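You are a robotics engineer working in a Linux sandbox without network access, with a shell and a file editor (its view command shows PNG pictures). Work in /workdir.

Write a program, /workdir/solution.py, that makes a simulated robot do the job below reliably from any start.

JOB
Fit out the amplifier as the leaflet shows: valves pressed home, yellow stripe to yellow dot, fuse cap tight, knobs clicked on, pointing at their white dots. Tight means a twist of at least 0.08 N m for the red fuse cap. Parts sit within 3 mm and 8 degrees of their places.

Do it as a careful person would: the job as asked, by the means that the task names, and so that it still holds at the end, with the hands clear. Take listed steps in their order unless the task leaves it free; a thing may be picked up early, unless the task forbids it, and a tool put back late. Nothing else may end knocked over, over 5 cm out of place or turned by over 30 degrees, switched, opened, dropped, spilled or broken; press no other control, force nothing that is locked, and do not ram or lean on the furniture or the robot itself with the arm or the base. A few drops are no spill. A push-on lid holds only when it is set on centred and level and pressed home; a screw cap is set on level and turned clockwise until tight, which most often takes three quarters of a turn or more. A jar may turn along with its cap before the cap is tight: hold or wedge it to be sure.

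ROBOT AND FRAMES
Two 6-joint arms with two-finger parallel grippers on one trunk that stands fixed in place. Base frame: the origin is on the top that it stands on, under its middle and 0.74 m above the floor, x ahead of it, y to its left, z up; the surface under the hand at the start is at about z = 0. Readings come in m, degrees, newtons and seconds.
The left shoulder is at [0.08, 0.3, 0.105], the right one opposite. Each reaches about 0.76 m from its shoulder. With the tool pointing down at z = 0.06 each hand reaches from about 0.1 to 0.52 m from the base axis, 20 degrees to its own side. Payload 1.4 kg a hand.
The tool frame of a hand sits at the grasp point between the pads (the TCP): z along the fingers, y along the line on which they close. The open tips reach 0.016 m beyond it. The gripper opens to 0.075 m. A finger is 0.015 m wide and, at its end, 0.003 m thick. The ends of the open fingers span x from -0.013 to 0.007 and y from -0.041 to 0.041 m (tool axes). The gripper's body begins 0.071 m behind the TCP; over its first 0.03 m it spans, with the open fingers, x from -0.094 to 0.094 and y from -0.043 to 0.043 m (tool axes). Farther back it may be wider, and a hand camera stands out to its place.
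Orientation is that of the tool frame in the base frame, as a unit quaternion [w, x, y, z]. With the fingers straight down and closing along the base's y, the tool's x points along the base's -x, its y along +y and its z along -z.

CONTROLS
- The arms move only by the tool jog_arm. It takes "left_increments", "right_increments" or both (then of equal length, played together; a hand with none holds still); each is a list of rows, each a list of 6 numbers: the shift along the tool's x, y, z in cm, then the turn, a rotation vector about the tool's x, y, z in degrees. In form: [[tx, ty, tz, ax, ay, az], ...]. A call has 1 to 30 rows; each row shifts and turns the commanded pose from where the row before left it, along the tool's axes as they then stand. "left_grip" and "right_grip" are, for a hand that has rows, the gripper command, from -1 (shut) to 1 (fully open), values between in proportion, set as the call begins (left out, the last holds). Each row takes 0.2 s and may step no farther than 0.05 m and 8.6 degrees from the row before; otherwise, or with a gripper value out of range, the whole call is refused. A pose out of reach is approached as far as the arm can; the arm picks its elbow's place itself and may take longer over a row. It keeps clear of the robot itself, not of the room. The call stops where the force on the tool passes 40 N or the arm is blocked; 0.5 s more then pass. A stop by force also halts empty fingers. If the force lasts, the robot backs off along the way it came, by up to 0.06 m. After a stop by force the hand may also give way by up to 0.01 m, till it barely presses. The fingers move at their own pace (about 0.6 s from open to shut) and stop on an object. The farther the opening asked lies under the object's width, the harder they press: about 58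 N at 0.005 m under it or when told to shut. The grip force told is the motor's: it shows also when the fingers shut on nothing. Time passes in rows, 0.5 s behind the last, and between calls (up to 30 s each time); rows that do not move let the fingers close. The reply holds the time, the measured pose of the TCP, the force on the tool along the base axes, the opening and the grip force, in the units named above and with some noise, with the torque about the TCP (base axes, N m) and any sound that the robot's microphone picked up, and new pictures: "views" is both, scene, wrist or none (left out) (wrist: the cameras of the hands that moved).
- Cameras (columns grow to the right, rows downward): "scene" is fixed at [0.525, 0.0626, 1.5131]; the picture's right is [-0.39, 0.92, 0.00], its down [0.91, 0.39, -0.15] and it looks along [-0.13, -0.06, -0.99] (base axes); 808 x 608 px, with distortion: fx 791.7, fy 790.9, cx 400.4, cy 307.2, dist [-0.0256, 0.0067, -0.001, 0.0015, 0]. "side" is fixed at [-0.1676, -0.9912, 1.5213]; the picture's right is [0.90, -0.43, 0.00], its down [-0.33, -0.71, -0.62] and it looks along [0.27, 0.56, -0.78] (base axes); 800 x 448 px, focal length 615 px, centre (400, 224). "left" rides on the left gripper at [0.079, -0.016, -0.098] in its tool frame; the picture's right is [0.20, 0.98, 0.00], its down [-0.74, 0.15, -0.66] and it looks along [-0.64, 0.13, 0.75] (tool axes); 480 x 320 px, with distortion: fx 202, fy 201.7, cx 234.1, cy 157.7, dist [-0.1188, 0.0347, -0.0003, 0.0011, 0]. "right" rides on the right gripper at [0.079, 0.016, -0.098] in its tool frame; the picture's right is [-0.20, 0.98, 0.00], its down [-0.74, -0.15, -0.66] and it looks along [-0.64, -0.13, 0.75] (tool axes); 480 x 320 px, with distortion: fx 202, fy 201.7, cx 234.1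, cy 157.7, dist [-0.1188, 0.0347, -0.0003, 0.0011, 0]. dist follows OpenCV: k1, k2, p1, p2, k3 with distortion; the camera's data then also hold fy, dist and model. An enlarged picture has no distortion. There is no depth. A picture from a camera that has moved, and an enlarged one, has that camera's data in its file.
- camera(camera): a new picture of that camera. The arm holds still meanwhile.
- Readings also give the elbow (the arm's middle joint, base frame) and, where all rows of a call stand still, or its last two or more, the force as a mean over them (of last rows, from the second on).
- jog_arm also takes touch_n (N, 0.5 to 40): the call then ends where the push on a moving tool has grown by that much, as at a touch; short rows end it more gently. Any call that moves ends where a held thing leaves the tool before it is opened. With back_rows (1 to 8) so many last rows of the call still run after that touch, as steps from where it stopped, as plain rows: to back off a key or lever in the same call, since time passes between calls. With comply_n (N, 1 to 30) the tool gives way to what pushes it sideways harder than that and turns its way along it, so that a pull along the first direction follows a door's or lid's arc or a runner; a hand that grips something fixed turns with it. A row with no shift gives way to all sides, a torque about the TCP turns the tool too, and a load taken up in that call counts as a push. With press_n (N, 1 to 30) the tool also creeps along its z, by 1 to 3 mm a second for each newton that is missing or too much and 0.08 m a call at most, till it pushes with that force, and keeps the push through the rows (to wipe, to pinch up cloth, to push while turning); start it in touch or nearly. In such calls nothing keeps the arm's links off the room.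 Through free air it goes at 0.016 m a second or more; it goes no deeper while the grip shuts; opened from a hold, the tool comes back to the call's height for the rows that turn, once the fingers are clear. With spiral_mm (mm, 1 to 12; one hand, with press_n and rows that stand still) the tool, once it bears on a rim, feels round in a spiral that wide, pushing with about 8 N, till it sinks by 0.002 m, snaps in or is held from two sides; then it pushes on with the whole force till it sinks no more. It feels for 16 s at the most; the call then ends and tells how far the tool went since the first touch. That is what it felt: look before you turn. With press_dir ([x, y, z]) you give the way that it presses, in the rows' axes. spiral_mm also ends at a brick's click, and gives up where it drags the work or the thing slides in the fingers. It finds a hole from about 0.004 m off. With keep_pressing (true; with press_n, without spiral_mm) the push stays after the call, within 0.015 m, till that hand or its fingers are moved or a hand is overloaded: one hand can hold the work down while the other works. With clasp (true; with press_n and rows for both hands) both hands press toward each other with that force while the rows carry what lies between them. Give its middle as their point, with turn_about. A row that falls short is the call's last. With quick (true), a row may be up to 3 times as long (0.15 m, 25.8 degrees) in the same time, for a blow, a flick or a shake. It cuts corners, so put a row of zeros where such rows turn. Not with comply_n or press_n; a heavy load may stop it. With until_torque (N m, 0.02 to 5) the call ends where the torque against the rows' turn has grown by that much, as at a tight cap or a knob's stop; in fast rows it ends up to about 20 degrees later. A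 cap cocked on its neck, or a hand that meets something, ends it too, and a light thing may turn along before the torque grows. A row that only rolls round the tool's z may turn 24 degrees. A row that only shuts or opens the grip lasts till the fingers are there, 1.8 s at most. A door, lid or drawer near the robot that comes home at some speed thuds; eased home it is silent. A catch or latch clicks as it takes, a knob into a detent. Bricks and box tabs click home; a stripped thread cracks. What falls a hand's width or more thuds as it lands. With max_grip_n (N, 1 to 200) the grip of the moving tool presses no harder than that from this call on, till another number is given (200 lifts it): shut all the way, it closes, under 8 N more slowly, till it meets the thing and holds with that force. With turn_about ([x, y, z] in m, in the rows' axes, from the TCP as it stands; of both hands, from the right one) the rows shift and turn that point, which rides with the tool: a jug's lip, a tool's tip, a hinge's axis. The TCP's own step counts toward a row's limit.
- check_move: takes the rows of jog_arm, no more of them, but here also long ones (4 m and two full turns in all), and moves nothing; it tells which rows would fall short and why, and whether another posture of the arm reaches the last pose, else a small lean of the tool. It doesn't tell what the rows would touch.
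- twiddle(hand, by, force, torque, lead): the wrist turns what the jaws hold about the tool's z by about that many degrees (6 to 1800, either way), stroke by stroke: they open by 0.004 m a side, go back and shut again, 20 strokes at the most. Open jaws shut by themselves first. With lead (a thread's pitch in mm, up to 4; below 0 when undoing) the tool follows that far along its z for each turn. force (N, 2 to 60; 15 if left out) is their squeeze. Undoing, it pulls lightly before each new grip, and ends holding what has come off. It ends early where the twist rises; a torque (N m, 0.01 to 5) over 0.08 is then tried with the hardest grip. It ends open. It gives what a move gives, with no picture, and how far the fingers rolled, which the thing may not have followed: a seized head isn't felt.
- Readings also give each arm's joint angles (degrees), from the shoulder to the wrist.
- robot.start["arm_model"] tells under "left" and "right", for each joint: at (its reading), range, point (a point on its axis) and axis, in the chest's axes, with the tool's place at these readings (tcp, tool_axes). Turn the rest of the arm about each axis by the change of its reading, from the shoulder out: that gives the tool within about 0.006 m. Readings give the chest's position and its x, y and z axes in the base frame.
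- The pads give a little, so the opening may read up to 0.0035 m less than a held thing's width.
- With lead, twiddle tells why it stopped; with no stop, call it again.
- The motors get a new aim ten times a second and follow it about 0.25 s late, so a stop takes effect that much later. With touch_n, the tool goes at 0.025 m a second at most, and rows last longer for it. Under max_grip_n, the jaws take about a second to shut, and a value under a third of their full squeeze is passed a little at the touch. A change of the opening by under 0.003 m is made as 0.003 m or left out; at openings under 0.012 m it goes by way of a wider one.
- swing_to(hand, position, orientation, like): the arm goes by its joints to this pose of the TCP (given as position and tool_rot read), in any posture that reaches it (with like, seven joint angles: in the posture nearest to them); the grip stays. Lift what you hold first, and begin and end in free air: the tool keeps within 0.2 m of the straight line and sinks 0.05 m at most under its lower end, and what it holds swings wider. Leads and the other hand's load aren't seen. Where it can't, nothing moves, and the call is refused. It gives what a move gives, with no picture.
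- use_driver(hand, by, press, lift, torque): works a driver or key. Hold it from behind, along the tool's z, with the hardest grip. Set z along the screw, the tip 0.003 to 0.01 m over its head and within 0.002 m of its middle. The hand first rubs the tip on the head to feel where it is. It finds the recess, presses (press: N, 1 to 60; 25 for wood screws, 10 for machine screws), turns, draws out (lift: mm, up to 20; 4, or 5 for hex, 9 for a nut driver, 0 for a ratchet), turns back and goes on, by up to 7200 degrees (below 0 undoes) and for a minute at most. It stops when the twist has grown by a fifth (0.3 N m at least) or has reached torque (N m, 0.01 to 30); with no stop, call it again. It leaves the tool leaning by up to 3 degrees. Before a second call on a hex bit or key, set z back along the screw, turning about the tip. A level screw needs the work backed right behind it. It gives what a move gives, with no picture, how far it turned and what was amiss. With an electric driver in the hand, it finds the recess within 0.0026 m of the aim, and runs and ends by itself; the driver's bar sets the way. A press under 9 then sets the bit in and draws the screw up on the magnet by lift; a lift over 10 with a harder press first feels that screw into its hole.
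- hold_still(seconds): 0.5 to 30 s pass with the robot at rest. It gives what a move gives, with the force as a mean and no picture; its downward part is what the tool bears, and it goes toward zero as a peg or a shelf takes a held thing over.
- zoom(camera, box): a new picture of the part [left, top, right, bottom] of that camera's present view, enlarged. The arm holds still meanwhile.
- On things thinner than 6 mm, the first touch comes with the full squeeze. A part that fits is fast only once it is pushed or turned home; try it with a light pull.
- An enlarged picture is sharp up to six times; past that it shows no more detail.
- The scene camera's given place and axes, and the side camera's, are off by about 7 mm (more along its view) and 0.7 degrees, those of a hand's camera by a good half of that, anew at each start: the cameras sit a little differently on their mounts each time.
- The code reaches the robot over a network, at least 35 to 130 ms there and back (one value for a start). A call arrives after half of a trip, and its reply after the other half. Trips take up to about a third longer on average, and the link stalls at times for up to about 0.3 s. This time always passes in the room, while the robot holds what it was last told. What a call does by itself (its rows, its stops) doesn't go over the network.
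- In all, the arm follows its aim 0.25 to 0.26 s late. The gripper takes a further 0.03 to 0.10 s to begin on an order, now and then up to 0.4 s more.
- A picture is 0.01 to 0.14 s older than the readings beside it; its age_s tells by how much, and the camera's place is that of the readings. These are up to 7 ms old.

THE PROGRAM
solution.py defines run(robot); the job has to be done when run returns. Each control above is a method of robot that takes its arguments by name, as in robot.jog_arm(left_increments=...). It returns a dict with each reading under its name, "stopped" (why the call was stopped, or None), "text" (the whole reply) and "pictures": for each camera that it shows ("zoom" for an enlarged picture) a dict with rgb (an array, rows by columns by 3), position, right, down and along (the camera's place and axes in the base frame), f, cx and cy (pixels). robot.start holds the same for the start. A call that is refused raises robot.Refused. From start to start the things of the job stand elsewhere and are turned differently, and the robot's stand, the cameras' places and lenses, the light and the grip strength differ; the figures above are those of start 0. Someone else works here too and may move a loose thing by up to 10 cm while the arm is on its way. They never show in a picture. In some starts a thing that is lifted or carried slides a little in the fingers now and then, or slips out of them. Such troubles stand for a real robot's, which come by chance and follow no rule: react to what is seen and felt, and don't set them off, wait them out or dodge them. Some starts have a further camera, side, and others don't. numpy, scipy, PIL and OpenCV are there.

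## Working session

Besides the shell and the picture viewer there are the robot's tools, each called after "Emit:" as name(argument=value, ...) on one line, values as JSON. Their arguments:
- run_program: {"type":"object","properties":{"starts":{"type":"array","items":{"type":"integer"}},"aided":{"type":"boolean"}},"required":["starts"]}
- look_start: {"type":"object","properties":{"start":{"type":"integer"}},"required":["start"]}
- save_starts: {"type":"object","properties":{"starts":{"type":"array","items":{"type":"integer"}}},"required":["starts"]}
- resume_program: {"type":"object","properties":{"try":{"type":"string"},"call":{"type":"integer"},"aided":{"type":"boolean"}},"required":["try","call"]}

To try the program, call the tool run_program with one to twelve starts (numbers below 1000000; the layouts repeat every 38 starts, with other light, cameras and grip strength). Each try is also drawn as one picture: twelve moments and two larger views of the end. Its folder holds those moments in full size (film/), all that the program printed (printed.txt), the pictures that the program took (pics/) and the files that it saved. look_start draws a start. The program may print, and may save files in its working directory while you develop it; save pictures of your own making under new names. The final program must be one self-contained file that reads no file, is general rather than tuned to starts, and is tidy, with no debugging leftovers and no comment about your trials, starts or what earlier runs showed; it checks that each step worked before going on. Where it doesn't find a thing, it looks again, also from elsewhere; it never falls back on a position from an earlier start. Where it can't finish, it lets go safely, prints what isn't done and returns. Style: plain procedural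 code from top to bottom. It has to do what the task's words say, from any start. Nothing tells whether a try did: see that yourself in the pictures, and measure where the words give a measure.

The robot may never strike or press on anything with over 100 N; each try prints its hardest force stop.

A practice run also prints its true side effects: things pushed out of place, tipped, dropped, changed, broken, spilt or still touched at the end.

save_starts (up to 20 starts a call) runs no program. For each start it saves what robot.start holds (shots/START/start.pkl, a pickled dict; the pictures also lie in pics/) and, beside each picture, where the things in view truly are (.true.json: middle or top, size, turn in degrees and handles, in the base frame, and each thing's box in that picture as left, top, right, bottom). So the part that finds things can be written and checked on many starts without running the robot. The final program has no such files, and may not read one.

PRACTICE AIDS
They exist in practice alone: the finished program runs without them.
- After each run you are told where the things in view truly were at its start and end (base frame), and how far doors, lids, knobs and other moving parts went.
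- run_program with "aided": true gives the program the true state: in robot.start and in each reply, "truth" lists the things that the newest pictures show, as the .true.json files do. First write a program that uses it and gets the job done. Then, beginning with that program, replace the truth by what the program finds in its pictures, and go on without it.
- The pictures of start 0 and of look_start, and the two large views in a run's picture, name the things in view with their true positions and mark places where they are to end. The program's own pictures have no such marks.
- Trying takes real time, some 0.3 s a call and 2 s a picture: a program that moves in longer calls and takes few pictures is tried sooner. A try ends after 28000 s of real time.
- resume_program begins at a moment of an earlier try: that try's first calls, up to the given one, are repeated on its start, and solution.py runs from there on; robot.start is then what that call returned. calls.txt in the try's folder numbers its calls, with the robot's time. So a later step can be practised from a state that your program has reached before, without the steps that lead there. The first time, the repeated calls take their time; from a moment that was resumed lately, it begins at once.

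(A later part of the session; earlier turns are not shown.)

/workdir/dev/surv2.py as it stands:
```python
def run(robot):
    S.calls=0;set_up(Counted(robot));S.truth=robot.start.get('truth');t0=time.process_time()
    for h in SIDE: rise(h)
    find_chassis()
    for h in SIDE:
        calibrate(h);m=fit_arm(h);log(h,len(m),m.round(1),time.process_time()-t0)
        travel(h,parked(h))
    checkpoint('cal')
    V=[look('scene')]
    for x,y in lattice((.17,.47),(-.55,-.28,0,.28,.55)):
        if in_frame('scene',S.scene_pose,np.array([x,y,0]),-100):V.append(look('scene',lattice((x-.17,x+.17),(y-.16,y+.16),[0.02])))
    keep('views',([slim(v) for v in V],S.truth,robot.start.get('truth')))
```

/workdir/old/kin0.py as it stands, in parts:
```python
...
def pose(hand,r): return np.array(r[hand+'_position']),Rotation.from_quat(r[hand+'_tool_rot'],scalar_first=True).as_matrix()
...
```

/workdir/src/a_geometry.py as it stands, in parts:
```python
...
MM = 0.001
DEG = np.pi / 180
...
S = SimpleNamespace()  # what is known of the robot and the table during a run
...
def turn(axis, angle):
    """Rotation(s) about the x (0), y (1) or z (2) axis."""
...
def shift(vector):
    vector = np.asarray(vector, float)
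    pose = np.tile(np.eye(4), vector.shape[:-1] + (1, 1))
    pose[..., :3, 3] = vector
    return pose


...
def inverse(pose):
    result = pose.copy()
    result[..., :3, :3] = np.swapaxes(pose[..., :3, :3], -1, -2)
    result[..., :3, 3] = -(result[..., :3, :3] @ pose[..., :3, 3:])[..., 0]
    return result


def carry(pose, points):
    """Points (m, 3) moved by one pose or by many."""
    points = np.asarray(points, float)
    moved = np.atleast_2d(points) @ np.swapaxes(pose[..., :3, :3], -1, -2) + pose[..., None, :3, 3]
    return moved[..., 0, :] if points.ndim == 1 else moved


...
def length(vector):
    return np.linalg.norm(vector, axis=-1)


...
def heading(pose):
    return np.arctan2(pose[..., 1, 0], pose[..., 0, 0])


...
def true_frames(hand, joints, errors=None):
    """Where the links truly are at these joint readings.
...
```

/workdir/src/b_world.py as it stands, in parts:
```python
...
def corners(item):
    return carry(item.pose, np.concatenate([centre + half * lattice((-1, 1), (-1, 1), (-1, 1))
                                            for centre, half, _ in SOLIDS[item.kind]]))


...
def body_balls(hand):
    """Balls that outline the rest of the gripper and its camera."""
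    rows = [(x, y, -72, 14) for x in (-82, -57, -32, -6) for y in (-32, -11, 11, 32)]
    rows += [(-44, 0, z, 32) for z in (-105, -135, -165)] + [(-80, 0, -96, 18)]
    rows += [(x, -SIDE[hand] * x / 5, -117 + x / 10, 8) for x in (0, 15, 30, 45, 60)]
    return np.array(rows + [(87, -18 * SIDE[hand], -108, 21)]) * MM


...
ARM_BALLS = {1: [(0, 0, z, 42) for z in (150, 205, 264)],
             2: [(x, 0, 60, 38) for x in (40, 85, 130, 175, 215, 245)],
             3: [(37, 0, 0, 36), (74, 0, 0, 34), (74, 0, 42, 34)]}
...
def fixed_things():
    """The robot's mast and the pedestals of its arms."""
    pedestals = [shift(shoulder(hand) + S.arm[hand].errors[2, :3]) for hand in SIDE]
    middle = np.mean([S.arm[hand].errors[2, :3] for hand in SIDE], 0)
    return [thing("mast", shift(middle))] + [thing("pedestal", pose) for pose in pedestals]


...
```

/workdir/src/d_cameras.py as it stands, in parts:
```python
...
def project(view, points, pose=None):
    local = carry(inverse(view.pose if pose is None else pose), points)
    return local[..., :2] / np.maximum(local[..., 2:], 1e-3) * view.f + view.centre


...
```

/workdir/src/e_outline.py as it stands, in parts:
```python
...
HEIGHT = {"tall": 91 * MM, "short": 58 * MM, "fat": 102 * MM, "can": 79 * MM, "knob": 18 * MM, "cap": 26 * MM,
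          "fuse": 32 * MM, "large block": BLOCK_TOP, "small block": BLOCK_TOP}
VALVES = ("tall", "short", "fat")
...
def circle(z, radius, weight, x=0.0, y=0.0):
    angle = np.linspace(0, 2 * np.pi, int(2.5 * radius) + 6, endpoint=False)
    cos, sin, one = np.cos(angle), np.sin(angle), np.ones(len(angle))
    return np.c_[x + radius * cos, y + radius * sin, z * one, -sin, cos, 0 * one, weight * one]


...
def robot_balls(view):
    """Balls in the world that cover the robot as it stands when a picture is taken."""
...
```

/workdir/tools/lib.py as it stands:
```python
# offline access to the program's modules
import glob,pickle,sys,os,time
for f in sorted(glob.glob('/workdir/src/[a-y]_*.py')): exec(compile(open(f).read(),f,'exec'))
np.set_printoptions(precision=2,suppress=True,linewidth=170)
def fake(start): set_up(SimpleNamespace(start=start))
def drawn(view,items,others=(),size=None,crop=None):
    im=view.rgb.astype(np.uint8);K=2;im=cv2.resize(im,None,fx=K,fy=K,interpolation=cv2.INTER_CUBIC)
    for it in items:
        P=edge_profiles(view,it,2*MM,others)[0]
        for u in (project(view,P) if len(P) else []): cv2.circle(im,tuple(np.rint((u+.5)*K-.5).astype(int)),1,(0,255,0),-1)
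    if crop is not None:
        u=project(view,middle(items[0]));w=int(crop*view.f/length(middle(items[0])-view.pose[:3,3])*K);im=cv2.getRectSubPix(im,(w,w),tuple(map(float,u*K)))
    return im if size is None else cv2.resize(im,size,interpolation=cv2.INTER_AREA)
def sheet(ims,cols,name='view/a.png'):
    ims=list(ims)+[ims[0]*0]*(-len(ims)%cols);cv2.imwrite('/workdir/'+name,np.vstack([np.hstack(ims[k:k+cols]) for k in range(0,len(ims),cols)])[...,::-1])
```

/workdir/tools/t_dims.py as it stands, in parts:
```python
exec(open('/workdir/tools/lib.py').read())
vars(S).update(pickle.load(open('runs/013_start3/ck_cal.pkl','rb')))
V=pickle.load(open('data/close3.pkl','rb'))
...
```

Emit:
run_program(starts=[38,39,40,41,42,43,44,45,46,47,48,49], aided=true)

```text
start 38: the program ran to its end; ended at 114 s after 77 calls; force stops 0; side effects: none; picture: runs/024_start38/film.png
truly, at the start (base frame, m): amplifier chassis middle [0.406, 0.035, 0.052], turned -90.0 degrees; screening can middle [0.338, -0.37, 0.04], turned -59.0 degrees; screening can middle [0.409, -0.247, 0.04], turned -169.0 degrees; cartridge fuse middle [0.335, -0.277, 0.02], turned -96.0 degrees; tall valve middle [0.28, 0.439, 0.015], turned -173.0 degrees; tall valve middle [0.36, 0.269, 0.057], turned -90.0 degrees; tall valve middle [0.513, 0.287, 0.015], turned -21.0 degrees; tall valve middle [0.449, 0.411, 0.015], turned -91.0 degrees; fat valve middle [0.612, 0.208, 0.023], turned 152.0 degrees; short valve middle [0.165, 0.198, 0.016], turned -12.0 degrees; short valve middle [0.341, -0.217, 0.041], turned -96.0 degrees; red fuse cap middle [0.238, -0.312, 0.013], turned -86.0 degrees; cream knob middle [0.251, -0.034, 0.009], turned -177.0 degrees; cream knob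 middle [0.206, -0.143, 0.009], turned -41.0 degrees; cream knob middle [0.202, -0.194, 0.009], turned 161.0 degrees; large valve block middle [0.36, 0.302, 0.009], turned -90.0 degrees
truly, at the end (base frame, m): amplifier chassis middle [0.406, 0.035, 0.052], turned -90.0 degrees; screening can middle [0.338, -0.37, 0.04], turned -59.0 degrees; screening can middle [0.409, -0.247, 0.04], turned -169.0 degrees; tall valve middle [0.28, 0.439, 0.015], turned -173.0 degrees; tall valve middle [0.36, 0.269, 0.057], turned -90.0 degrees; tall valve middle [0.513, 0.287, 0.015], turned -21.0 degrees; tall valve middle [0.449, 0.411, 0.015], turned -91.0 degrees; fat valve middle [0.612, 0.208, 0.023], turned 152.0 degrees; short valve middle [0.165, 0.198, 0.016], turned -12.0 degrees; short valve middle [0.341, -0.217, 0.041], turned -96.0 degrees; red fuse cap middle [0.238, -0.312, 0.013], turned -86.0 degrees; cream knob middle [0.251, -0.034, 0.009], turned -177.0 degrees; cream knob middle [0.206, -0.143, 0.009], turned -41.0 degrees; cream knob middle [0.202, -0.194, 0.009], turned 161.0 degrees; brass thumb nut middle [0.212, 0.72, 0.008], turned -90.0 degrees

start 39: the program ran to its end; ended at 113 s after 78 calls; force stops 0; side effects: none; picture: runs/024_start39/film.png
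truly, at the start (base frame, m): amplifier chassis middle [0.323, 0.189, 0.052], turned -88.0 degrees; screening can middle [0.086, 0.132, 0.04], turned 103.0 degrees; screening can middle [0.174, -0.167, 0.04], turned -112.0 degrees; cartridge fuse middle [0.409, -0.103, 0.02], turned -90.0 degrees; tall valve middle [0.193, 0.558, 0.015], turned -120.0 degrees; tall valve middle [0.31, 0.419, 0.057], turned -90.0 degrees; tall valve middle [0.274, 0.562, 0.015], turned 15.0 degrees; tall valve middle [0.346, 0.599, 0.015], turned -121.0 degrees; fat valve middle [0.38, 0.419, 0.062], turned -90.0 degrees; short valve middle [0.08, 0.468, 0.016], turned -49.0 degrees; short valve middle [0.354, -0.055, 0.018], turned 177.0 degrees; red fuse cap middle [0.272, -0.112, 0.013], turned 165.0 degrees; cream knob middle [0.251, -0.02, 0.009], turned 161.0 degrees; cream knob middle [0.074, 0.064, 0.009], turned 150.0 degrees; cream knob middle [0.131, -0.113, 0.009], turned -83.0 degrees; large valve block middle [0.31, 0.452, 0.009], turned -90.0 degrees
truly, at the end (base frame, m): amplifier chassis middle [0.323, 0.189, 0.052], turned -88.0 degrees; screening can middle [0.086, 0.132, 0.04], turned 103.0 degrees; screening can middle [0.174, -0.167, 0.04], turned -112.0 degrees; tall valve middle [0.193, 0.558, 0.015], turned -120.0 degrees; tall valve middle [0.31, 0.419, 0.057], turned -90.0 degrees; tall valve middle [0.274, 0.562, 0.015], turned 15.0 degrees; tall valve middle [0.346, 0.599, 0.015], turned -121.0 degrees; fat valve middle [0.38, 0.419, 0.062], turned -90.0 degrees; short valve middle [0.08, 0.468, 0.016], turned -49.0 degrees; short valve middle [0.354, -0.055, 0.018], turned 177.0 degrees; red fuse cap middle [0.272, -0.112, 0.013], turned 165.0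 degrees; cream knob middle [0.251, -0.02, 0.009], turned 161.0 degrees; cream knob middle [0.074, 0.064, 0.009], turned 150.0 degrees; cream knob middle [0.131, -0.113, 0.009], turned -83.0 degrees; large valve block middle [0.31, 0.452, 0.009], turned -90.0 degrees

start 40: the program ran to its end; ended at 122 s after 76 calls; force stops 0; side effects: none; picture: runs/024_start40/film.png
truly, at the start (base frame, m): amplifier chassis middle [0.335, -0.01, 0.052], turned -90.0 degrees; screening can middle [0.24, -0.397, 0.04], turned 126.0 degrees; screening can middle [0.371, -0.415, 0.04], turned 8.0 degrees; cartridge fuse middle [0.355, -0.295, 0.02], turned -87.0 degrees; tall valve middle [0.345, 0.408, 0.015], turned 69.0 degrees; tall valve middle [0.274, 0.218, 0.057], turned -90.0 degrees; tall valve middle [0.274, 0.284, 0.057], turned -90.0 degrees; tall valve middle [0.468, 0.332, 0.015], turned -48.0 degrees; fat valve middle [0.545, 0.14, 0.023], turned 49.0 degrees; short valve middle [0.204, 0.218, 0.041], turned -90.0 degrees; short valve middle [0.431, -0.252, 0.016], turned 143.0 degrees; red fuse cap middle [0.175, -0.302, 0.013], turned -67.0 degrees; cream knob middle [0.189, -0.235, 0.009], turned -132.0 degrees; cream knob middle [0.153, -0.096, 0.009], turned -48.0 degrees; cream knob middle [0.277, -0.24, 0.009], turned -165.0 degrees; small valve block middle [0.353, -0.262, 0.009], turned -87.0 degrees
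truly, at the end (base frame, m): amplifier chassis middle [0.335, -0.01, 0.052], turned -90.0 degrees; screening can middle [0.24, -0.397, 0.04], turned 126.0 degrees; screening can middle [0.371, -0.415, 0.04], turned 8.0 degrees; tall valve middle [0.345, 0.408, 0.015], turned 69.0 degrees; tall valve middle [0.274, 0.218, 0.057], turned -90.0 degrees; tall valve middle [0.274, 0.284, 0.057], turned -90.0 degrees; tall valve middle [0.468, 0.332, 0.015], turned -48.0 degrees; fat valve middle [0.545, 0.14, 0.023], turned 49.0 degrees; short valve middle [0.204, 0.218, 0.041], turned -90.0 degrees; short valve middle [0.431, -0.252, 0.016], turned 143.0 degrees; red fuse cap middle [0.175, -0.302, 0.013], turned -67.0 degrees; cream knob middle [0.189, -0.235, 0.009], turned -132.0 degrees; cream knob middle [0.153, -0.096, 0.009], turned -48.0 degrees; cream knob middle [0.277, -0.24, 0.009], turned -165.0 degrees; brass thumb nut middle [0.162, 0.67, 0.008], turned -90.0 degrees; large valve block middle [0.274, 0.251, 0.009], turned -90.0 degrees

start 41: the program ran to its end; ended at 124 s after 77 calls; force stops 0; side effects: none; picture: runs/024_start41/film.png
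truly, at the start (base frame, m): amplifier chassis middle [0.29, 0.023, 0.052], turned 6.0 degrees; screening can middle [0.351, -0.24, 0.04], turned -87.0 degrees; screening can middle [0.175, -0.302, 0.04], turned 28.0 degrees; cartridge fuse middle [0.421, -0.327, 0.02], turned -99.0 degrees; tall valve middle [0.212, 0.362, 0.015], turned -125.0 degrees; tall valve middle [0.347, 0.204, 0.057], turned -92.0 degrees; tall valve middle [0.349, 0.367, 0.015], turned -73.0 degrees; tall valve middle [0.493, 0.374, 0.015], turned -76.0 degrees; fat valve middle [0.588, 0.23, 0.023], turned -3.0 degrees; short valve middle [0.278, 0.207, 0.041], turned -92.0 degrees; short valve middle [0.393, -0.159, 0.016], turned -180.0 degrees; red fuse cap middle [0.357, -0.323, 0.013], turned -102.0 degrees; cream knob middle [0.294, -0.247, 0.009], turned -74.0 degrees; cream knob middle [0.168, -0.187, 0.009], turned 169.0 degrees; cream knob middle [0.229, -0.236, 0.009], turned -81.0 degrees; small valve block middle [0.426, -0.295, 0.009], turned -99.0 degrees
truly, at the end (base frame, m): amplifier chassis middle [0.29, 0.023, 0.052], turned 6.0 degrees; screening can middle [0.351, -0.24, 0.04], turned -87.0 degrees; screening can middle [0.175, -0.302, 0.04], turned 28.0 degrees; tall valve middle [0.212, 0.362, 0.015], turned -125.0 degrees; tall valve middle [0.347, 0.204, 0.057], turned -92.0 degrees; tall valve middle [0.349, 0.367, 0.015], turned -73.0 degrees; tall valve middle [0.493, 0.374, 0.015], turned -76.0 degrees; fat valve middle [0.588, 0.23, 0.023], turned -3.0 degrees; short valve middle [0.278, 0.207, 0.041], turned -92.0 degrees; short valve middle [0.393, -0.159, 0.016], turned -180.0 degrees; red fuse cap middle [0.357, -0.323, 0.013], turned -102.0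 degrees; cream knob middle [0.294, -0.247, 0.009], turned -74.0 degrees; cream knob middle [0.168, -0.187, 0.009], turned 169.0 degrees; cream knob middle [0.229, -0.236, 0.009], turned -81.0 degrees; brass thumb nut middle [0.212, 0.67, 0.008], turned -90.0 degrees

start 42: the program ran to its end; ended at 119 s after 76 calls; force stops 0; side effects: none; picture: runs/024_start42/film.png
truly, at the start (base frame, m): amplifier chassis middle [0.315, 0.093, 0.052], turned -178.0 degrees; screening can middle [0.044, -0.13, 0.04], turned 103.0 degrees; screening can middle [0.233, -0.295, 0.04], turned 110.0 degrees; cartridge fuse middle [0.38, -0.182, 0.02], turned -117.0 degrees; tall valve middle [0.307, 0.468, 0.015], turned 7.0 degrees; tall valve middle [0.36, 0.319, 0.057], turned -90.0 degrees; tall valve middle [0.36, 0.385, 0.057], turned -90.0 degrees; tall valve middle [0.423, 0.466, 0.015], turned -121.0 degrees; fat valve middle [0.541, 0.398, 0.023], turned 140.0 degrees; short valve middle [0.239, 0.332, 0.016], turned 153.0 degrees; short valve middle [0.492, -0.205, 0.016], turned -47.0 degrees; red fuse cap middle [0.301, -0.209, 0.013], turned 0.0 degrees; cream knob middle [0.237, -0.06, 0.009], turned -71.0 degrees; cream knob middle [0.157, -0.107, 0.009], turned -29.0 degrees; cream knob middle [0.218, -0.211, 0.009], turned 149.0 degrees; large valve block middle [0.36, 0.352, 0.009], turned -90.0 degrees
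truly, at the end (base frame, m): amplifier chassis middle [0.315, 0.093, 0.052], turned -178.0 degrees; screening can middle [0.044, -0.13, 0.04], turned 103.0 degrees; screening can middle [0.233, -0.295, 0.04], turned 110.0 degrees; tall valve middle [0.307, 0.468, 0.015], turned 7.0 degrees; tall valve middle [0.36, 0.319, 0.057], turned -90.0 degrees; tall valve middle [0.36, 0.385, 0.057], turned -90.0 degrees; tall valve middle [0.423, 0.466, 0.015], turned -121.0 degrees; fat valve middle [0.541, 0.398, 0.023], turned 140.0 degrees; short valve middle [0.239, 0.332, 0.016], turned 153.0 degrees; short valve middle [0.492, -0.205, 0.016], turned -47.0 degrees; red fuse cap middle [0.301, -0.209, 0.013], turned 0.0 degrees; cream knob middle [0.237, -0.06, 0.009], turned -71.0 degrees; cream knob middle [0.157, -0.107, 0.009], turned -29.0 degrees; cream knob middle [0.218, -0.211, 0.009], turned 149.0 degrees; brass thumb nut middle [0.212, 0.77, 0.008], turned -90.0 degrees

start 43: the program ran to its end; ended at 117 s after 77 calls; force stops 0; side effects: none; picture: runs/024_start43/film.png
truly, at the start (base frame, m): amplifier chassis middle [0.385, 0.14, 0.052], turned -90.0 degrees; screening can middle [0.196, 0.129, 0.04], turned 9.0 degrees; screening can middle [0.277, -0.238, 0.04], turned 83.0 degrees; cartridge fuse middle [0.408, -0.201, 0.02], turned -70.0 degrees; tall valve middle [0.184, 0.526, 0.015], turned -177.0 degrees; tall valve middle [0.349, 0.361, 0.057], turned -87.0 degrees; tall valve middle [0.449, 0.537, 0.015], turned 60.0 degrees; tall valve middle [0.569, 0.297, 0.015], turned 156.0 degrees; fat valve middle [0.419, 0.364, 0.062], turned -87.0 degrees; short valve middle [0.279, 0.358, 0.041], turned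 -87.0 degrees; short valve middle [0.426, -0.117, 0.016], turned 59.0 degrees; red fuse cap middle [0.24, -0.133, 0.013], turned -145.0 degrees; cream knob middle [0.202, -0.001, 0.009], turned -88.0 degrees; cream knob middle [0.156, -0.067, 0.009], turned -7.0 degrees; cream knob middle [0.102, -0.035, 0.009], turned -111.0 degrees; large valve block middle [0.348, 0.394, 0.009], turned -87.0 degrees
truly, at the end (base frame, m): amplifier chassis middle [0.385, 0.14, 0.052], turned -90.0 degrees; screening can middle [0.196, 0.129, 0.04], turned 9.0 degrees; screening can middle [0.277, -0.238, 0.04], turned 83.0 degrees; tall valve middle [0.184, 0.526, 0.015], turned -177.0 degrees; tall valve middle [0.349, 0.361, 0.057], turned -87.0 degrees; tall valve middle [0.449, 0.537, 0.015], turned 60.0 degrees; tall valve middle [0.569, 0.297, 0.015], turned 156.0 degrees; fat valve middle [0.419, 0.364, 0.062], turned -87.0 degrees; short valve middle [0.279, 0.358, 0.041], turned -87.0 degrees; short valve middle [0.426, -0.117, 0.016], turned 59.0 degrees; red fuse cap middle [0.24, -0.133, 0.013], turned -145.0 degrees; cream knob middle [0.202, -0.001, 0.009], turned -88.0 degrees; cream knob middle [0.156, -0.067, 0.009], turned -7.0 degrees; cream knob middle [0.102, -0.035, 0.009], turned -111.0 degrees

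start 44: the program ran to its end; ended at 124 s after 78 calls; force stops 0; side effects: none; picture: runs/024_start44/film.png
truly, at the start (base frame, m): amplifier chassis middle [0.385, -0.06, 0.052], turned -90.0 degrees; screening can middle [0.403, -0.465, 0.04], turned -57.0 degrees; screening can middle [0.162, -0.136, 0.04], turned -124.0 degrees; cartridge fuse middle [0.408, -0.375, 0.02], turned -67.0 degrees; tall valve middle [0.229, 0.31, 0.015], turned 74.0 degrees; tall valve middle [0.295, 0.158, 0.057], turned -84.0 degrees; tall valve middle [0.44, 0.335, 0.015], turned -168.0 degrees; tall valve middle [0.463, 0.248, 0.015], turned 88.0 degrees; fat valve middle [0.629, 0.087, 0.023], turned 19.0 degrees; short valve middle [0.225, 0.15, 0.041], turned -84.0 degrees; short valve middle [0.482, -0.292, 0.016], turned -41.0 degrees; red fuse cap middle [0.312, -0.43, 0.013], turned -45.0 degrees; cream knob middle [0.222, -0.189, 0.009], turned -96.0 degrees; cream knob middle [0.296, -0.295, 0.009], turned -152.0 degrees; cream knob middle [0.162, -0.292, 0.009], turned 138.0 degrees; small valve block middle [0.395, -0.345, 0.009], turned -67.0 degrees
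truly, at the end (base frame, m): amplifier chassis middle [0.385, -0.06, 0.052], turned -90.0 degrees; screening can middle [0.403, -0.465, 0.04], turned -57.0 degrees; screening can middle [0.162, -0.136, 0.04], turned -124.0 degrees; tall valve middle [0.229, 0.31, 0.015], turned 74.0 degrees; tall valve middle [0.295, 0.158, 0.057], turned -84.0 degrees; tall valve middle [0.44, 0.335, 0.015], turned -168.0 degrees; tall valve middle [0.463, 0.248, 0.015], turned 88.0 degrees; fat valve middle [0.629, 0.087, 0.023], turned 19.0 degrees; short valve middle [0.225, 0.15, 0.041], turned -84.0 degrees; short valve middle [0.482, -0.292, 0.016], turned -41.0 degrees; red fuse cap middle [0.312, -0.43, 0.013], turned -45.0 degrees; cream knob middle [0.222, -0.189, 0.009], turned -96.0 degrees; cream knob middle [0.296, -0.295, 0.009], turned -152.0 degrees; cream knob middle [0.162, -0.292, 0.009], turned 138.0 degrees; brass thumb nut middle [0.212, 0.62, 0.008], turned -90.0 degrees

start 45: the program ran to its end; ended at 120 s after 75 calls; force stops 0; side effects: none; picture: runs/024_start45/film.png
truly, at the start (base frame, m): amplifier chassis middle [0.291, -0.135, 0.052], turned -2.0 degrees; screening can middle [0.348, -0.463, 0.04], turned 128.0 degrees; screening can middle [0.101, -0.453, 0.04], turned -148.0 degrees; cartridge fuse middle [0.452, -0.45, 0.02], turned -76.0 degrees; tall valve middle [0.313, 0.293, 0.015], turned -79.0 degrees; tall valve middle [0.372, 0.046, 0.057], turned -94.0 degrees; tall valve middle [0.395, 0.212, 0.015], turned -18.0 degrees; tall valve middle [0.461, 0.232, 0.016], turned -95.0 degrees; fat valve middle [0.441, 0.041, 0.062], turned -94.0 degrees; short valve middle [0.17, 0.087, 0.016],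 turned 168.0 degrees; short valve middle [0.414, -0.332, 0.016], turned 133.0 degrees; red fuse cap middle [0.256, -0.427, 0.013], turned 118.0 degrees; cream knob middle [0.241, -0.328, 0.009], turned 30.0 degrees; cream knob middle [0.18, -0.314, 0.009], turned 162.0 degrees; cream knob middle [0.314, -0.524, 0.009], turned 114.0 degrees; white f key middle [0.39, 0.316, 0.011], turned -90.0 degrees
truly, at the end (base frame, m): amplifier chassis middle [0.291, -0.135, 0.052], turned -2.0 degrees; screening can middle [0.348, -0.463, 0.04], turned 128.0 degrees; screening can middle [0.101, -0.453, 0.04], turned -148.0 degrees; tall valve middle [0.313, 0.293, 0.015], turned -79.0 degrees; tall valve middle [0.372, 0.046, 0.057], turned -94.0 degrees; tall valve middle [0.395, 0.212, 0.015], turned -18.0 degrees; tall valve middle [0.461, 0.232, 0.016], turned -95.0 degrees; fat valve middle [0.441, 0.041, 0.062], turned -94.0 degrees; short valve middle [0.17, 0.087, 0.016], turned 168.0 degrees; short valve middle [0.414, -0.332, 0.016], turned 133.0 degrees; red fuse cap middle [0.256, -0.427, 0.013], turned 118.0 degrees; cream knob middle [0.241, -0.328, 0.009], turned 30.0 degrees; cream knob middle [0.18, -0.314, 0.009], turned 162.0 degrees; cream knob middle [0.314, -0.524, 0.009], turned 114.0 degrees; brass thumb nut middle [0.212, 0.52, 0.008], turned -90.0 degrees; key stop rail middle [0.21, 0.69, 0.007], turned -90.0 degrees

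start 46: the program ran to its end; ended at 121 s after 77 calls; force stops 0; side effects: none; picture: runs/024_start46/film.png
truly, at the start (base frame, m): amplifier chassis middle [0.385, -0.06, 0.052], turned -90.0 degrees; screening can middle [0.364, -0.479, 0.04], turned 9.0 degrees; screening can middle [0.362, -0.315, 0.04], turned -52.0 degrees; cartridge fuse middle [0.459, -0.352, 0.02], turned -72.0 degrees; tall valve middle [0.287, 0.326, 0.015], turned -26.0 degrees; tall valve middle [0.333, 0.161, 0.057], turned -87.0 degrees; tall valve middle [0.358, 0.289, 0.015], turned 63.0 degrees; tall valve middle [0.574, 0.264, 0.015], turned 19.0 degrees; fat valve middle [0.581, 0.06, 0.023], turned -63.0 degrees; short valve middle [0.263, 0.157, 0.041], turned -87.0 degrees; short valve middle [0.441, -0.295, 0.041], turned -72.0 degrees; red fuse cap middle [0.258, -0.291, 0.013], turned 69.0 degrees; cream knob middle [0.236, -0.151, 0.009], turned -70.0 degrees; cream knob middle [0.174, -0.253, 0.009], turned -112.0 degrees; cream knob middle [0.328, -0.374, 0.009], turned -70.0 degrees; small valve block middle [0.449, -0.321, 0.009], turned -72.0 degrees
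truly, at the end (base frame, m): amplifier chassis middle [0.385, -0.06, 0.052], turned -90.0 degrees; screening can middle [0.364, -0.479, 0.04], turned 9.0 degrees; screening can middle [0.362, -0.315, 0.04], turned -52.0 degrees; tall valve middle [0.287, 0.326, 0.015], turned -26.0 degrees; tall valve middle [0.333, 0.161, 0.057], turned -87.0 degrees; tall valve middle [0.358, 0.289, 0.015], turned 63.0 degrees; tall valve middle [0.574, 0.264, 0.015], turned 19.0 degrees; fat valve middle [0.581, 0.06, 0.023], turned -63.0 degrees; short valve middle [0.263, 0.157, 0.041], turned -87.0 degrees; short valve middle [0.441, -0.295, 0.041], turned -72.0 degrees; red fuse cap middle [0.258, -0.291, 0.013], turned 69.0 degrees; cream knob middle [0.236, -0.151, 0.009], turned -70.0 degrees; cream knob middle [0.174, -0.253, 0.009], turned -112.0 degrees; cream knob middle [0.328, -0.374, 0.009], turned -70.0 degrees; brass thumb nut middle [0.212, 0.62, 0.008], turned -90.0 degrees

start 47: the program ran to its end; ended at 124 s after 77 calls; force stops 0; side effects: none; picture: runs/024_start47/film.png
truly, at the start (base frame, m): amplifier chassis middle [0.394, 0.03, 0.052], turned -91.0 degrees; screening can middle [0.391, -0.199, 0.04], turned -141.0 degrees; screening can middle [0.238, 0.028, 0.04], turned -9.0 degrees; cartridge fuse middle [0.493, -0.277, 0.02], turned -78.0 degrees; tall valve middle [0.281, 0.428, 0.015], turned 73.0 degrees; tall valve middle [0.362, 0.215, 0.047], turned 72.0 degrees; tall valve middle [0.356, 0.411, 0.015], turned 164.0 degrees; tall valve middle [0.456, 0.417, 0.015], turned 58.0 degrees; fat valve middle [0.508, 0.321, 0.023], turned 88.0 degrees; short valve middle [0.2, 0.324, 0.016], turned 92.0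 degrees; short valve middle [0.48, -0.218, 0.041], turned -78.0 degrees; red fuse cap middle [0.318, -0.195, 0.013], turned 0.0 degrees; cream knob middle [0.242, -0.154, 0.009], turned -38.0 degrees; cream knob middle [0.147, -0.037, 0.009], turned 6.0 degrees; cream knob middle [0.221, -0.242, 0.009], turned -48.0 degrees; large valve block middle [0.36, 0.302, 0.009], turned -90.0 degrees
truly, at the end (base frame, m): amplifier chassis middle [0.394, 0.03, 0.052], turned -91.0 degrees; screening can middle [0.391, -0.199, 0.04], turned -141.0 degrees; screening can middle [0.238, 0.028, 0.04], turned -9.0 degrees; tall valve middle [0.281, 0.428, 0.015], turned 73.0 degrees; tall valve middle [0.362, 0.215, 0.047], turned 72.0 degrees; tall valve middle [0.356, 0.411, 0.015], turned 164.0 degrees; tall valve middle [0.456, 0.417, 0.015], turned 58.0 degrees; fat valve middle [0.508, 0.321, 0.023], turned 88.0 degrees; short valve middle [0.2, 0.324, 0.016], turned 92.0 degrees; short valve middle [0.48, -0.218, 0.041], turned -78.0 degrees; red fuse cap middle [0.318, -0.195, 0.013], turned 0.0 degrees; cream knob middle [0.242, -0.154, 0.009], turned -38.0 degrees; cream knob middle [0.147, -0.037, 0.009], turned 6.0 degrees; cream knob middle [0.221, -0.242, 0.009], turned -48.0 degrees

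start 48: the program ran to its end; ended at 120 s after 76 calls; force stops 0; side effects: none; picture: runs/024_start48/film.png
truly, at the start (base frame, m): amplifier chassis middle [0.349, 0.066, 0.052], turned 1.0 degrees; screening can middle [0.297, -0.27, 0.04], turned -94.0 degrees; screening can middle [0.24, -0.183, 0.04], turned 88.0 degrees; cartridge fuse middle [0.442, -0.207, 0.02], turned -97.0 degrees; tall valve middle [0.208, 0.449, 0.016], turned 114.0 degrees; tall valve middle [0.374, 0.237, 0.015], turned -5.0 degrees; tall valve middle [0.346, 0.514, 0.015], turned 23.0 degrees; tall valve middle [0.604, 0.359, 0.015], turned 68.0 degrees; fat valve middle [0.543, 0.235, 0.023], turned -135.0 degrees; short valve middle [0.125, 0.311, 0.016], turned 8.0 degrees; short valve middle [0.449, -0.147, 0.041], turned -97.0 degrees; red fuse cap middle [0.336, -0.175, 0.013], turned -31.0 degrees; cream knob middle [0.258, -0.11, 0.009], turned -68.0 degrees; cream knob middle [0.122, -0.04, 0.009], turned 165.0 degrees; cream knob middle [0.098, -0.126, 0.009], turned -85.0 degrees; small valve block middle [0.446, -0.174, 0.009], turned -97.0 degrees
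truly, at the end (base frame, m): amplifier chassis middle [0.349, 0.066, 0.052], turned 1.0 degrees; screening can middle [0.297, -0.27, 0.04], turned -94.0 degrees; screening can middle [0.24, -0.183, 0.04], turned 88.0 degrees; cartridge fuse middle [0.442, -0.207, 0.02], turned -97.0 degrees; tall valve middle [0.208, 0.449, 0.016], turned 114.0 degrees; tall valve middle [0.374, 0.237, 0.015], turned -5.0 degrees; tall valve middle [0.346, 0.514, 0.015], turned 23.0 degrees; tall valve middle [0.604, 0.359, 0.015], turned 68.0 degrees; fat valve middle [0.543, 0.235, 0.023], turned -135.0 degrees; short valve middle [0.125, 0.311, 0.016], turned 8.0 degrees; short valve middle [0.449, -0.147, 0.041], turned -97.0 degrees; red fuse cap middle [0.336, -0.175, 0.013], turned -31.0 degrees; cream knob middle [0.258, -0.11, 0.009], turned -68.0 degrees; cream knob middle [0.122, -0.04, 0.009], turned 165.0 degrees; cream knob middle [0.098, -0.126, 0.009], turned -85.0 degrees; large valve block middle [0.327, 0.381, 0.009], turned -78.0 degrees

start 49: the program ran to its end; ended at 119 s after 77 calls; force stops 0; side effects: none; picture: runs/024_start49/film.png
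truly, at the start (base frame, m): amplifier chassis middle [0.456, 0.079, 0.052], turned -1.0 degrees; screening can middle [0.225, -0.275, 0.04], turned -175.0 degrees; screening can middle [0.261, -0.086, 0.04], turned -19.0 degrees; cartridge fuse middle [0.422, -0.297, 0.02], turned -82.0 degrees; tall valve middle [0.257, 0.432, 0.015], turned 4.0 degrees; tall valve middle [0.33, 0.266, 0.057], turned -89.0 degrees; tall valve middle [0.416, 0.438, 0.015], turned 127.0 degrees; tall valve middle [0.515, 0.41, 0.015], turned 165.0 degrees; fat valve middle [0.497, 0.27, 0.023], turned 132.0 degrees; short valve middle [0.26, 0.265, 0.041], turned -89.0 degrees; short valve middle [0.406, -0.109, 0.016], turned 142.0 degrees; red fuse cap middle [0.309, -0.273, 0.013], turned 85.0 degrees; cream knob middle [0.318, -0.152, 0.009], turned -35.0 degrees; cream knob middle [0.33, -0.075, 0.009], turned 80.0 degrees; cream knob middle [0.179, -0.192, 0.009], turned -94.0 degrees; small valve block middle [0.417, -0.265, 0.009], turned -82.0 degrees
truly, at the end (base frame, m): amplifier chassis middle [0.456, 0.079, 0.052], turned -1.0 degrees; screening can middle [0.225, -0.275, 0.04], turned -175.0 degrees; screening can middle [0.261, -0.086, 0.04], turned -19.0 degrees; cartridge fuse middle [0.422, -0.297, 0.02], turned -82.0 degrees; tall valve middle [0.257, 0.432, 0.015], turned 4.0 degrees; tall valve middle [0.33, 0.266, 0.057], turned -89.0 degrees; tall valve middle [0.416, 0.438, 0.015], turned 127.0 degrees; tall valve middle [0.515, 0.41, 0.015], turned 165.0 degrees; fat valve middle [0.497, 0.27, 0.023], turned 132.0 degrees; short valve middle [0.26, 0.265, 0.041], turned -89.0 degrees; short valve middle [0.406, -0.109, 0.016], turned 142.0 degrees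; red fuse cap middle [0.309, -0.273, 0.013], turned 85.0 degrees; cream knob middle [0.318, -0.152, 0.009], turned -35.0 degrees; cream knob middle [0.33, -0.075, 0.009], turned 80.0 degrees; cream knob middle [0.179, -0.192, 0.009], turned -94.0 degrees; brass thumb nut middle [0.212, 0.72, 0.008], turned -90.0 degrees
```

```bash
cd /workdir && export OMP_NUM_THREADS=1 OPENBLAS_NUM_THREADS=1 && for i in 38 41 44 47; do cut -c1-130 runs/024_start$i/log.txt | head -2; done; cat > tools/surv.py <<'E'
# load a survey made after calibration (dev/surv2.py); the truth is moved into the program's frame
def survey_data(i):
    d=glob.glob(f'/workdir/runs/*_start{i}/views.pkl')[-1][:-9]
    vars(S).update(pickle.load(open(d+'ck_cal.pkl','rb')));V,t1,t0=pickle.load(open(d+'views.pkl','rb'))
    T=[]
    for t in t0+t1:
        if not any(t['name']==u['name'] and length(np.subtract(t['centre'],u['centre']))<.01 for u in T):T.append(dict(t))
    c=[t for t in T if 'chassis' in t['name']][0];F=S.chassis.pose@inverse(shift([*c['centre'][:2],0])@turn(2,c['yaw']*DEG))
    for t in T:t['centre']=carry(F,np.array(t['centre']));t['yaw']+=heading(F)/DEG
    for v in V:v.rgb=v.rgb.astype(np.float32);v.robot=robot_balls(v)
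    return T,V
NAME={'tall':'tall v','fat':'fat v','short':'short v','can':'screen','knob':'knob','cap':'fuse cap','large block':'large','small block':'small','fuse':'cartr'}
def centre(it): return carry(it.pose,[0,0,(HEIGHT[it.kind]-.013*(it.kind in VALVES))/2])
E
python3 - <<'E'
exec(open('/workdir/tools/lib.py').read());exec(open('/workdir/tools/surv.py').read())
ims=[]
for i in (38,39,45,47,48,42):
    T,V=survey_data(i);v=V[0];im=v.rgb.astype(np.uint8).copy()
    for b in v.robot:
        u=project(v,b[:3]);d=length(b[:3]-v.pose[:3,3])
        if b[3]>.012:cv2.circle(im,tuple(np.rint(u).astype(int)),int(b[3]*v.f/d),(0,255,0),1)
    for it in fixed_things():
        for u in project(v,corners(it)):cv2.circle(im,tuple(np.clip(np.rint(u),-999,9999).astype(int)),2,(255,0,0),-1)
    ims.append(cv2.resize(im,(660,497),interpolation=cv2.INTER_AREA))
sheet(ims,3)
E
```

```text
[34] left 12 [0.9 1.3 1.  1.2 1.5 1.5 0.9 0.9 1.  3.  1.6 2.3] 4.532041142000001
[65] right 12 [1.8 2.1 3.2 2.4 1.9 1.2 1.4 2.2 2.5 1.  2.3 2. ] 8.420712511
[34] left 13 [1.1 3.1 0.9 1.5 1.6 1.8 1.3 3.6 0.7 1.5 3.4 0.6 2.3] 4.952685110999999
[64] right 14 [2.3 1.7 1.9 1.6 2.  1.4 1.2 0.8 2.  1.9 3.8 2.  2.8 1.2] 9.130918214000001
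[33] left 14 [1.2 2.7 2.4 2.6 2.2 1.  3.1 2.1 1.  1.5 1.7 2.4 1.3 3.8] 5.0239001530000005
[65] right 14 [1.5 0.8 2.6 0.9 1.4 1.7 0.6 2.2 1.9 2.8 1.1 1.1 0.7 3.7] 8.882232206
[34] left 14 [0.5 2.5 0.6 1.5 1.2 1.6 1.4 1.4 1.7 1.8 2.6 0.4 1.3 1.6] 4.735424097
[64] right 13 [0.7 2.4 1.4 2.4 1.2 2.3 1.6 1.8 1.3 2.1 0.9 1.  3.3] 8.640772167
```

View /workdir/view/a.png

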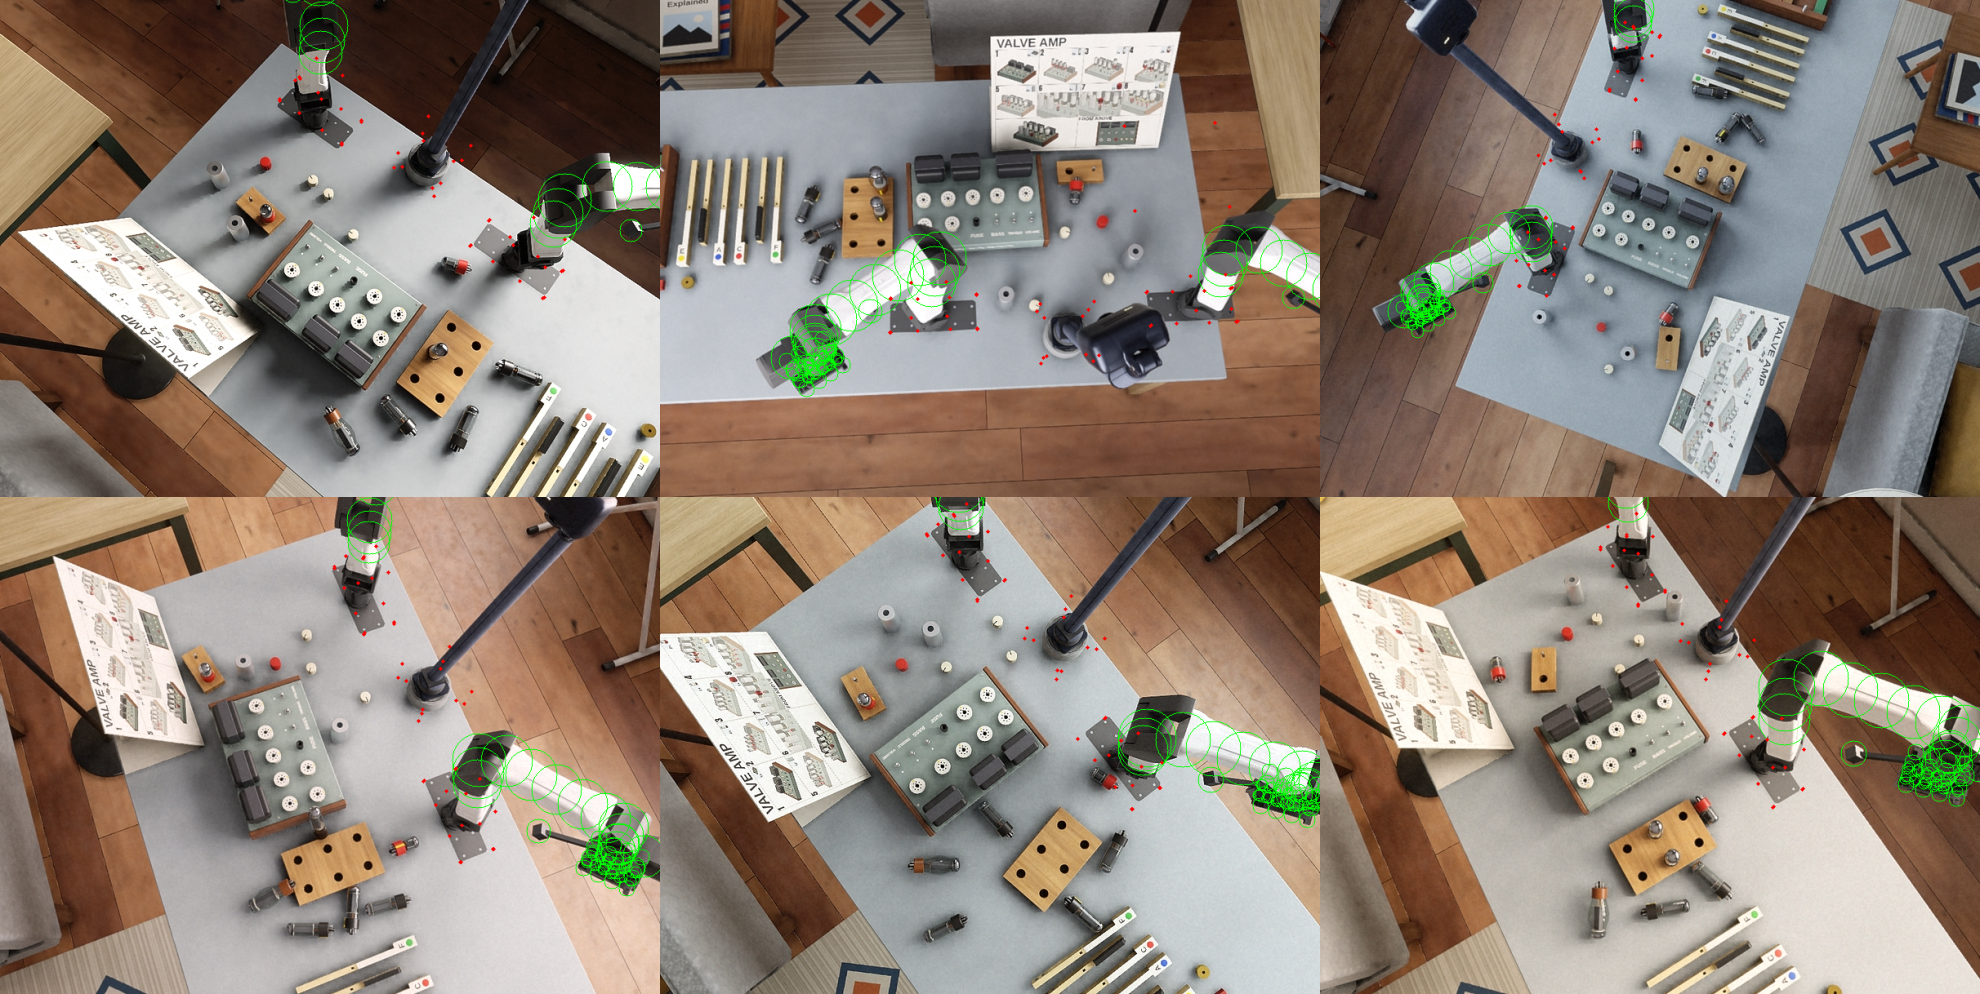

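```bash
cd /workdir && export OMP_NUM_THREADS=1 OPENBLAS_NUM_THREADS=1 && python3 - <<'E'
exec(open('/workdir/tools/lib.py').read());exec(open('/workdir/tools/surv.py').read())
ims=[]
for i,h in ((39,'left'),(45,'right'),(47,'left'),(40,'right'),(44,'left'),(46,'left')):
    T,V=survey_data(i);v=V[0];K=3;im=cv2.resize(v.rgb.astype(np.uint8),None,fx=K,fy=K,interpolation=cv2.INTER_CUBIC)
    F=true_frames(h,S.arm[h].joints)
    for k,balls in list(ARM_BALLS.items())+[(6,body_balls(h)/MM)]:
        for b in np.array(balls)*MM:
            p=carry(F[k],b[:3]);u=(project(v,p)+.5)*K;d=length(p-v.pose[:3,3])
            cv2.circle(im,tuple(np.rint(u).astype(int)),int(b[3]*v.f/d*K),(0,255,0) if k!=3 else (255,0,0),1)
    u=project(v,F[4][:3,3])*K;ims.append(cv2.getRectSubPix(im,(600,600),tuple(map(float,np.clip(u,0,v.size*K-1)))))
sheet(ims,3)
E
```

```text
(no output)
```

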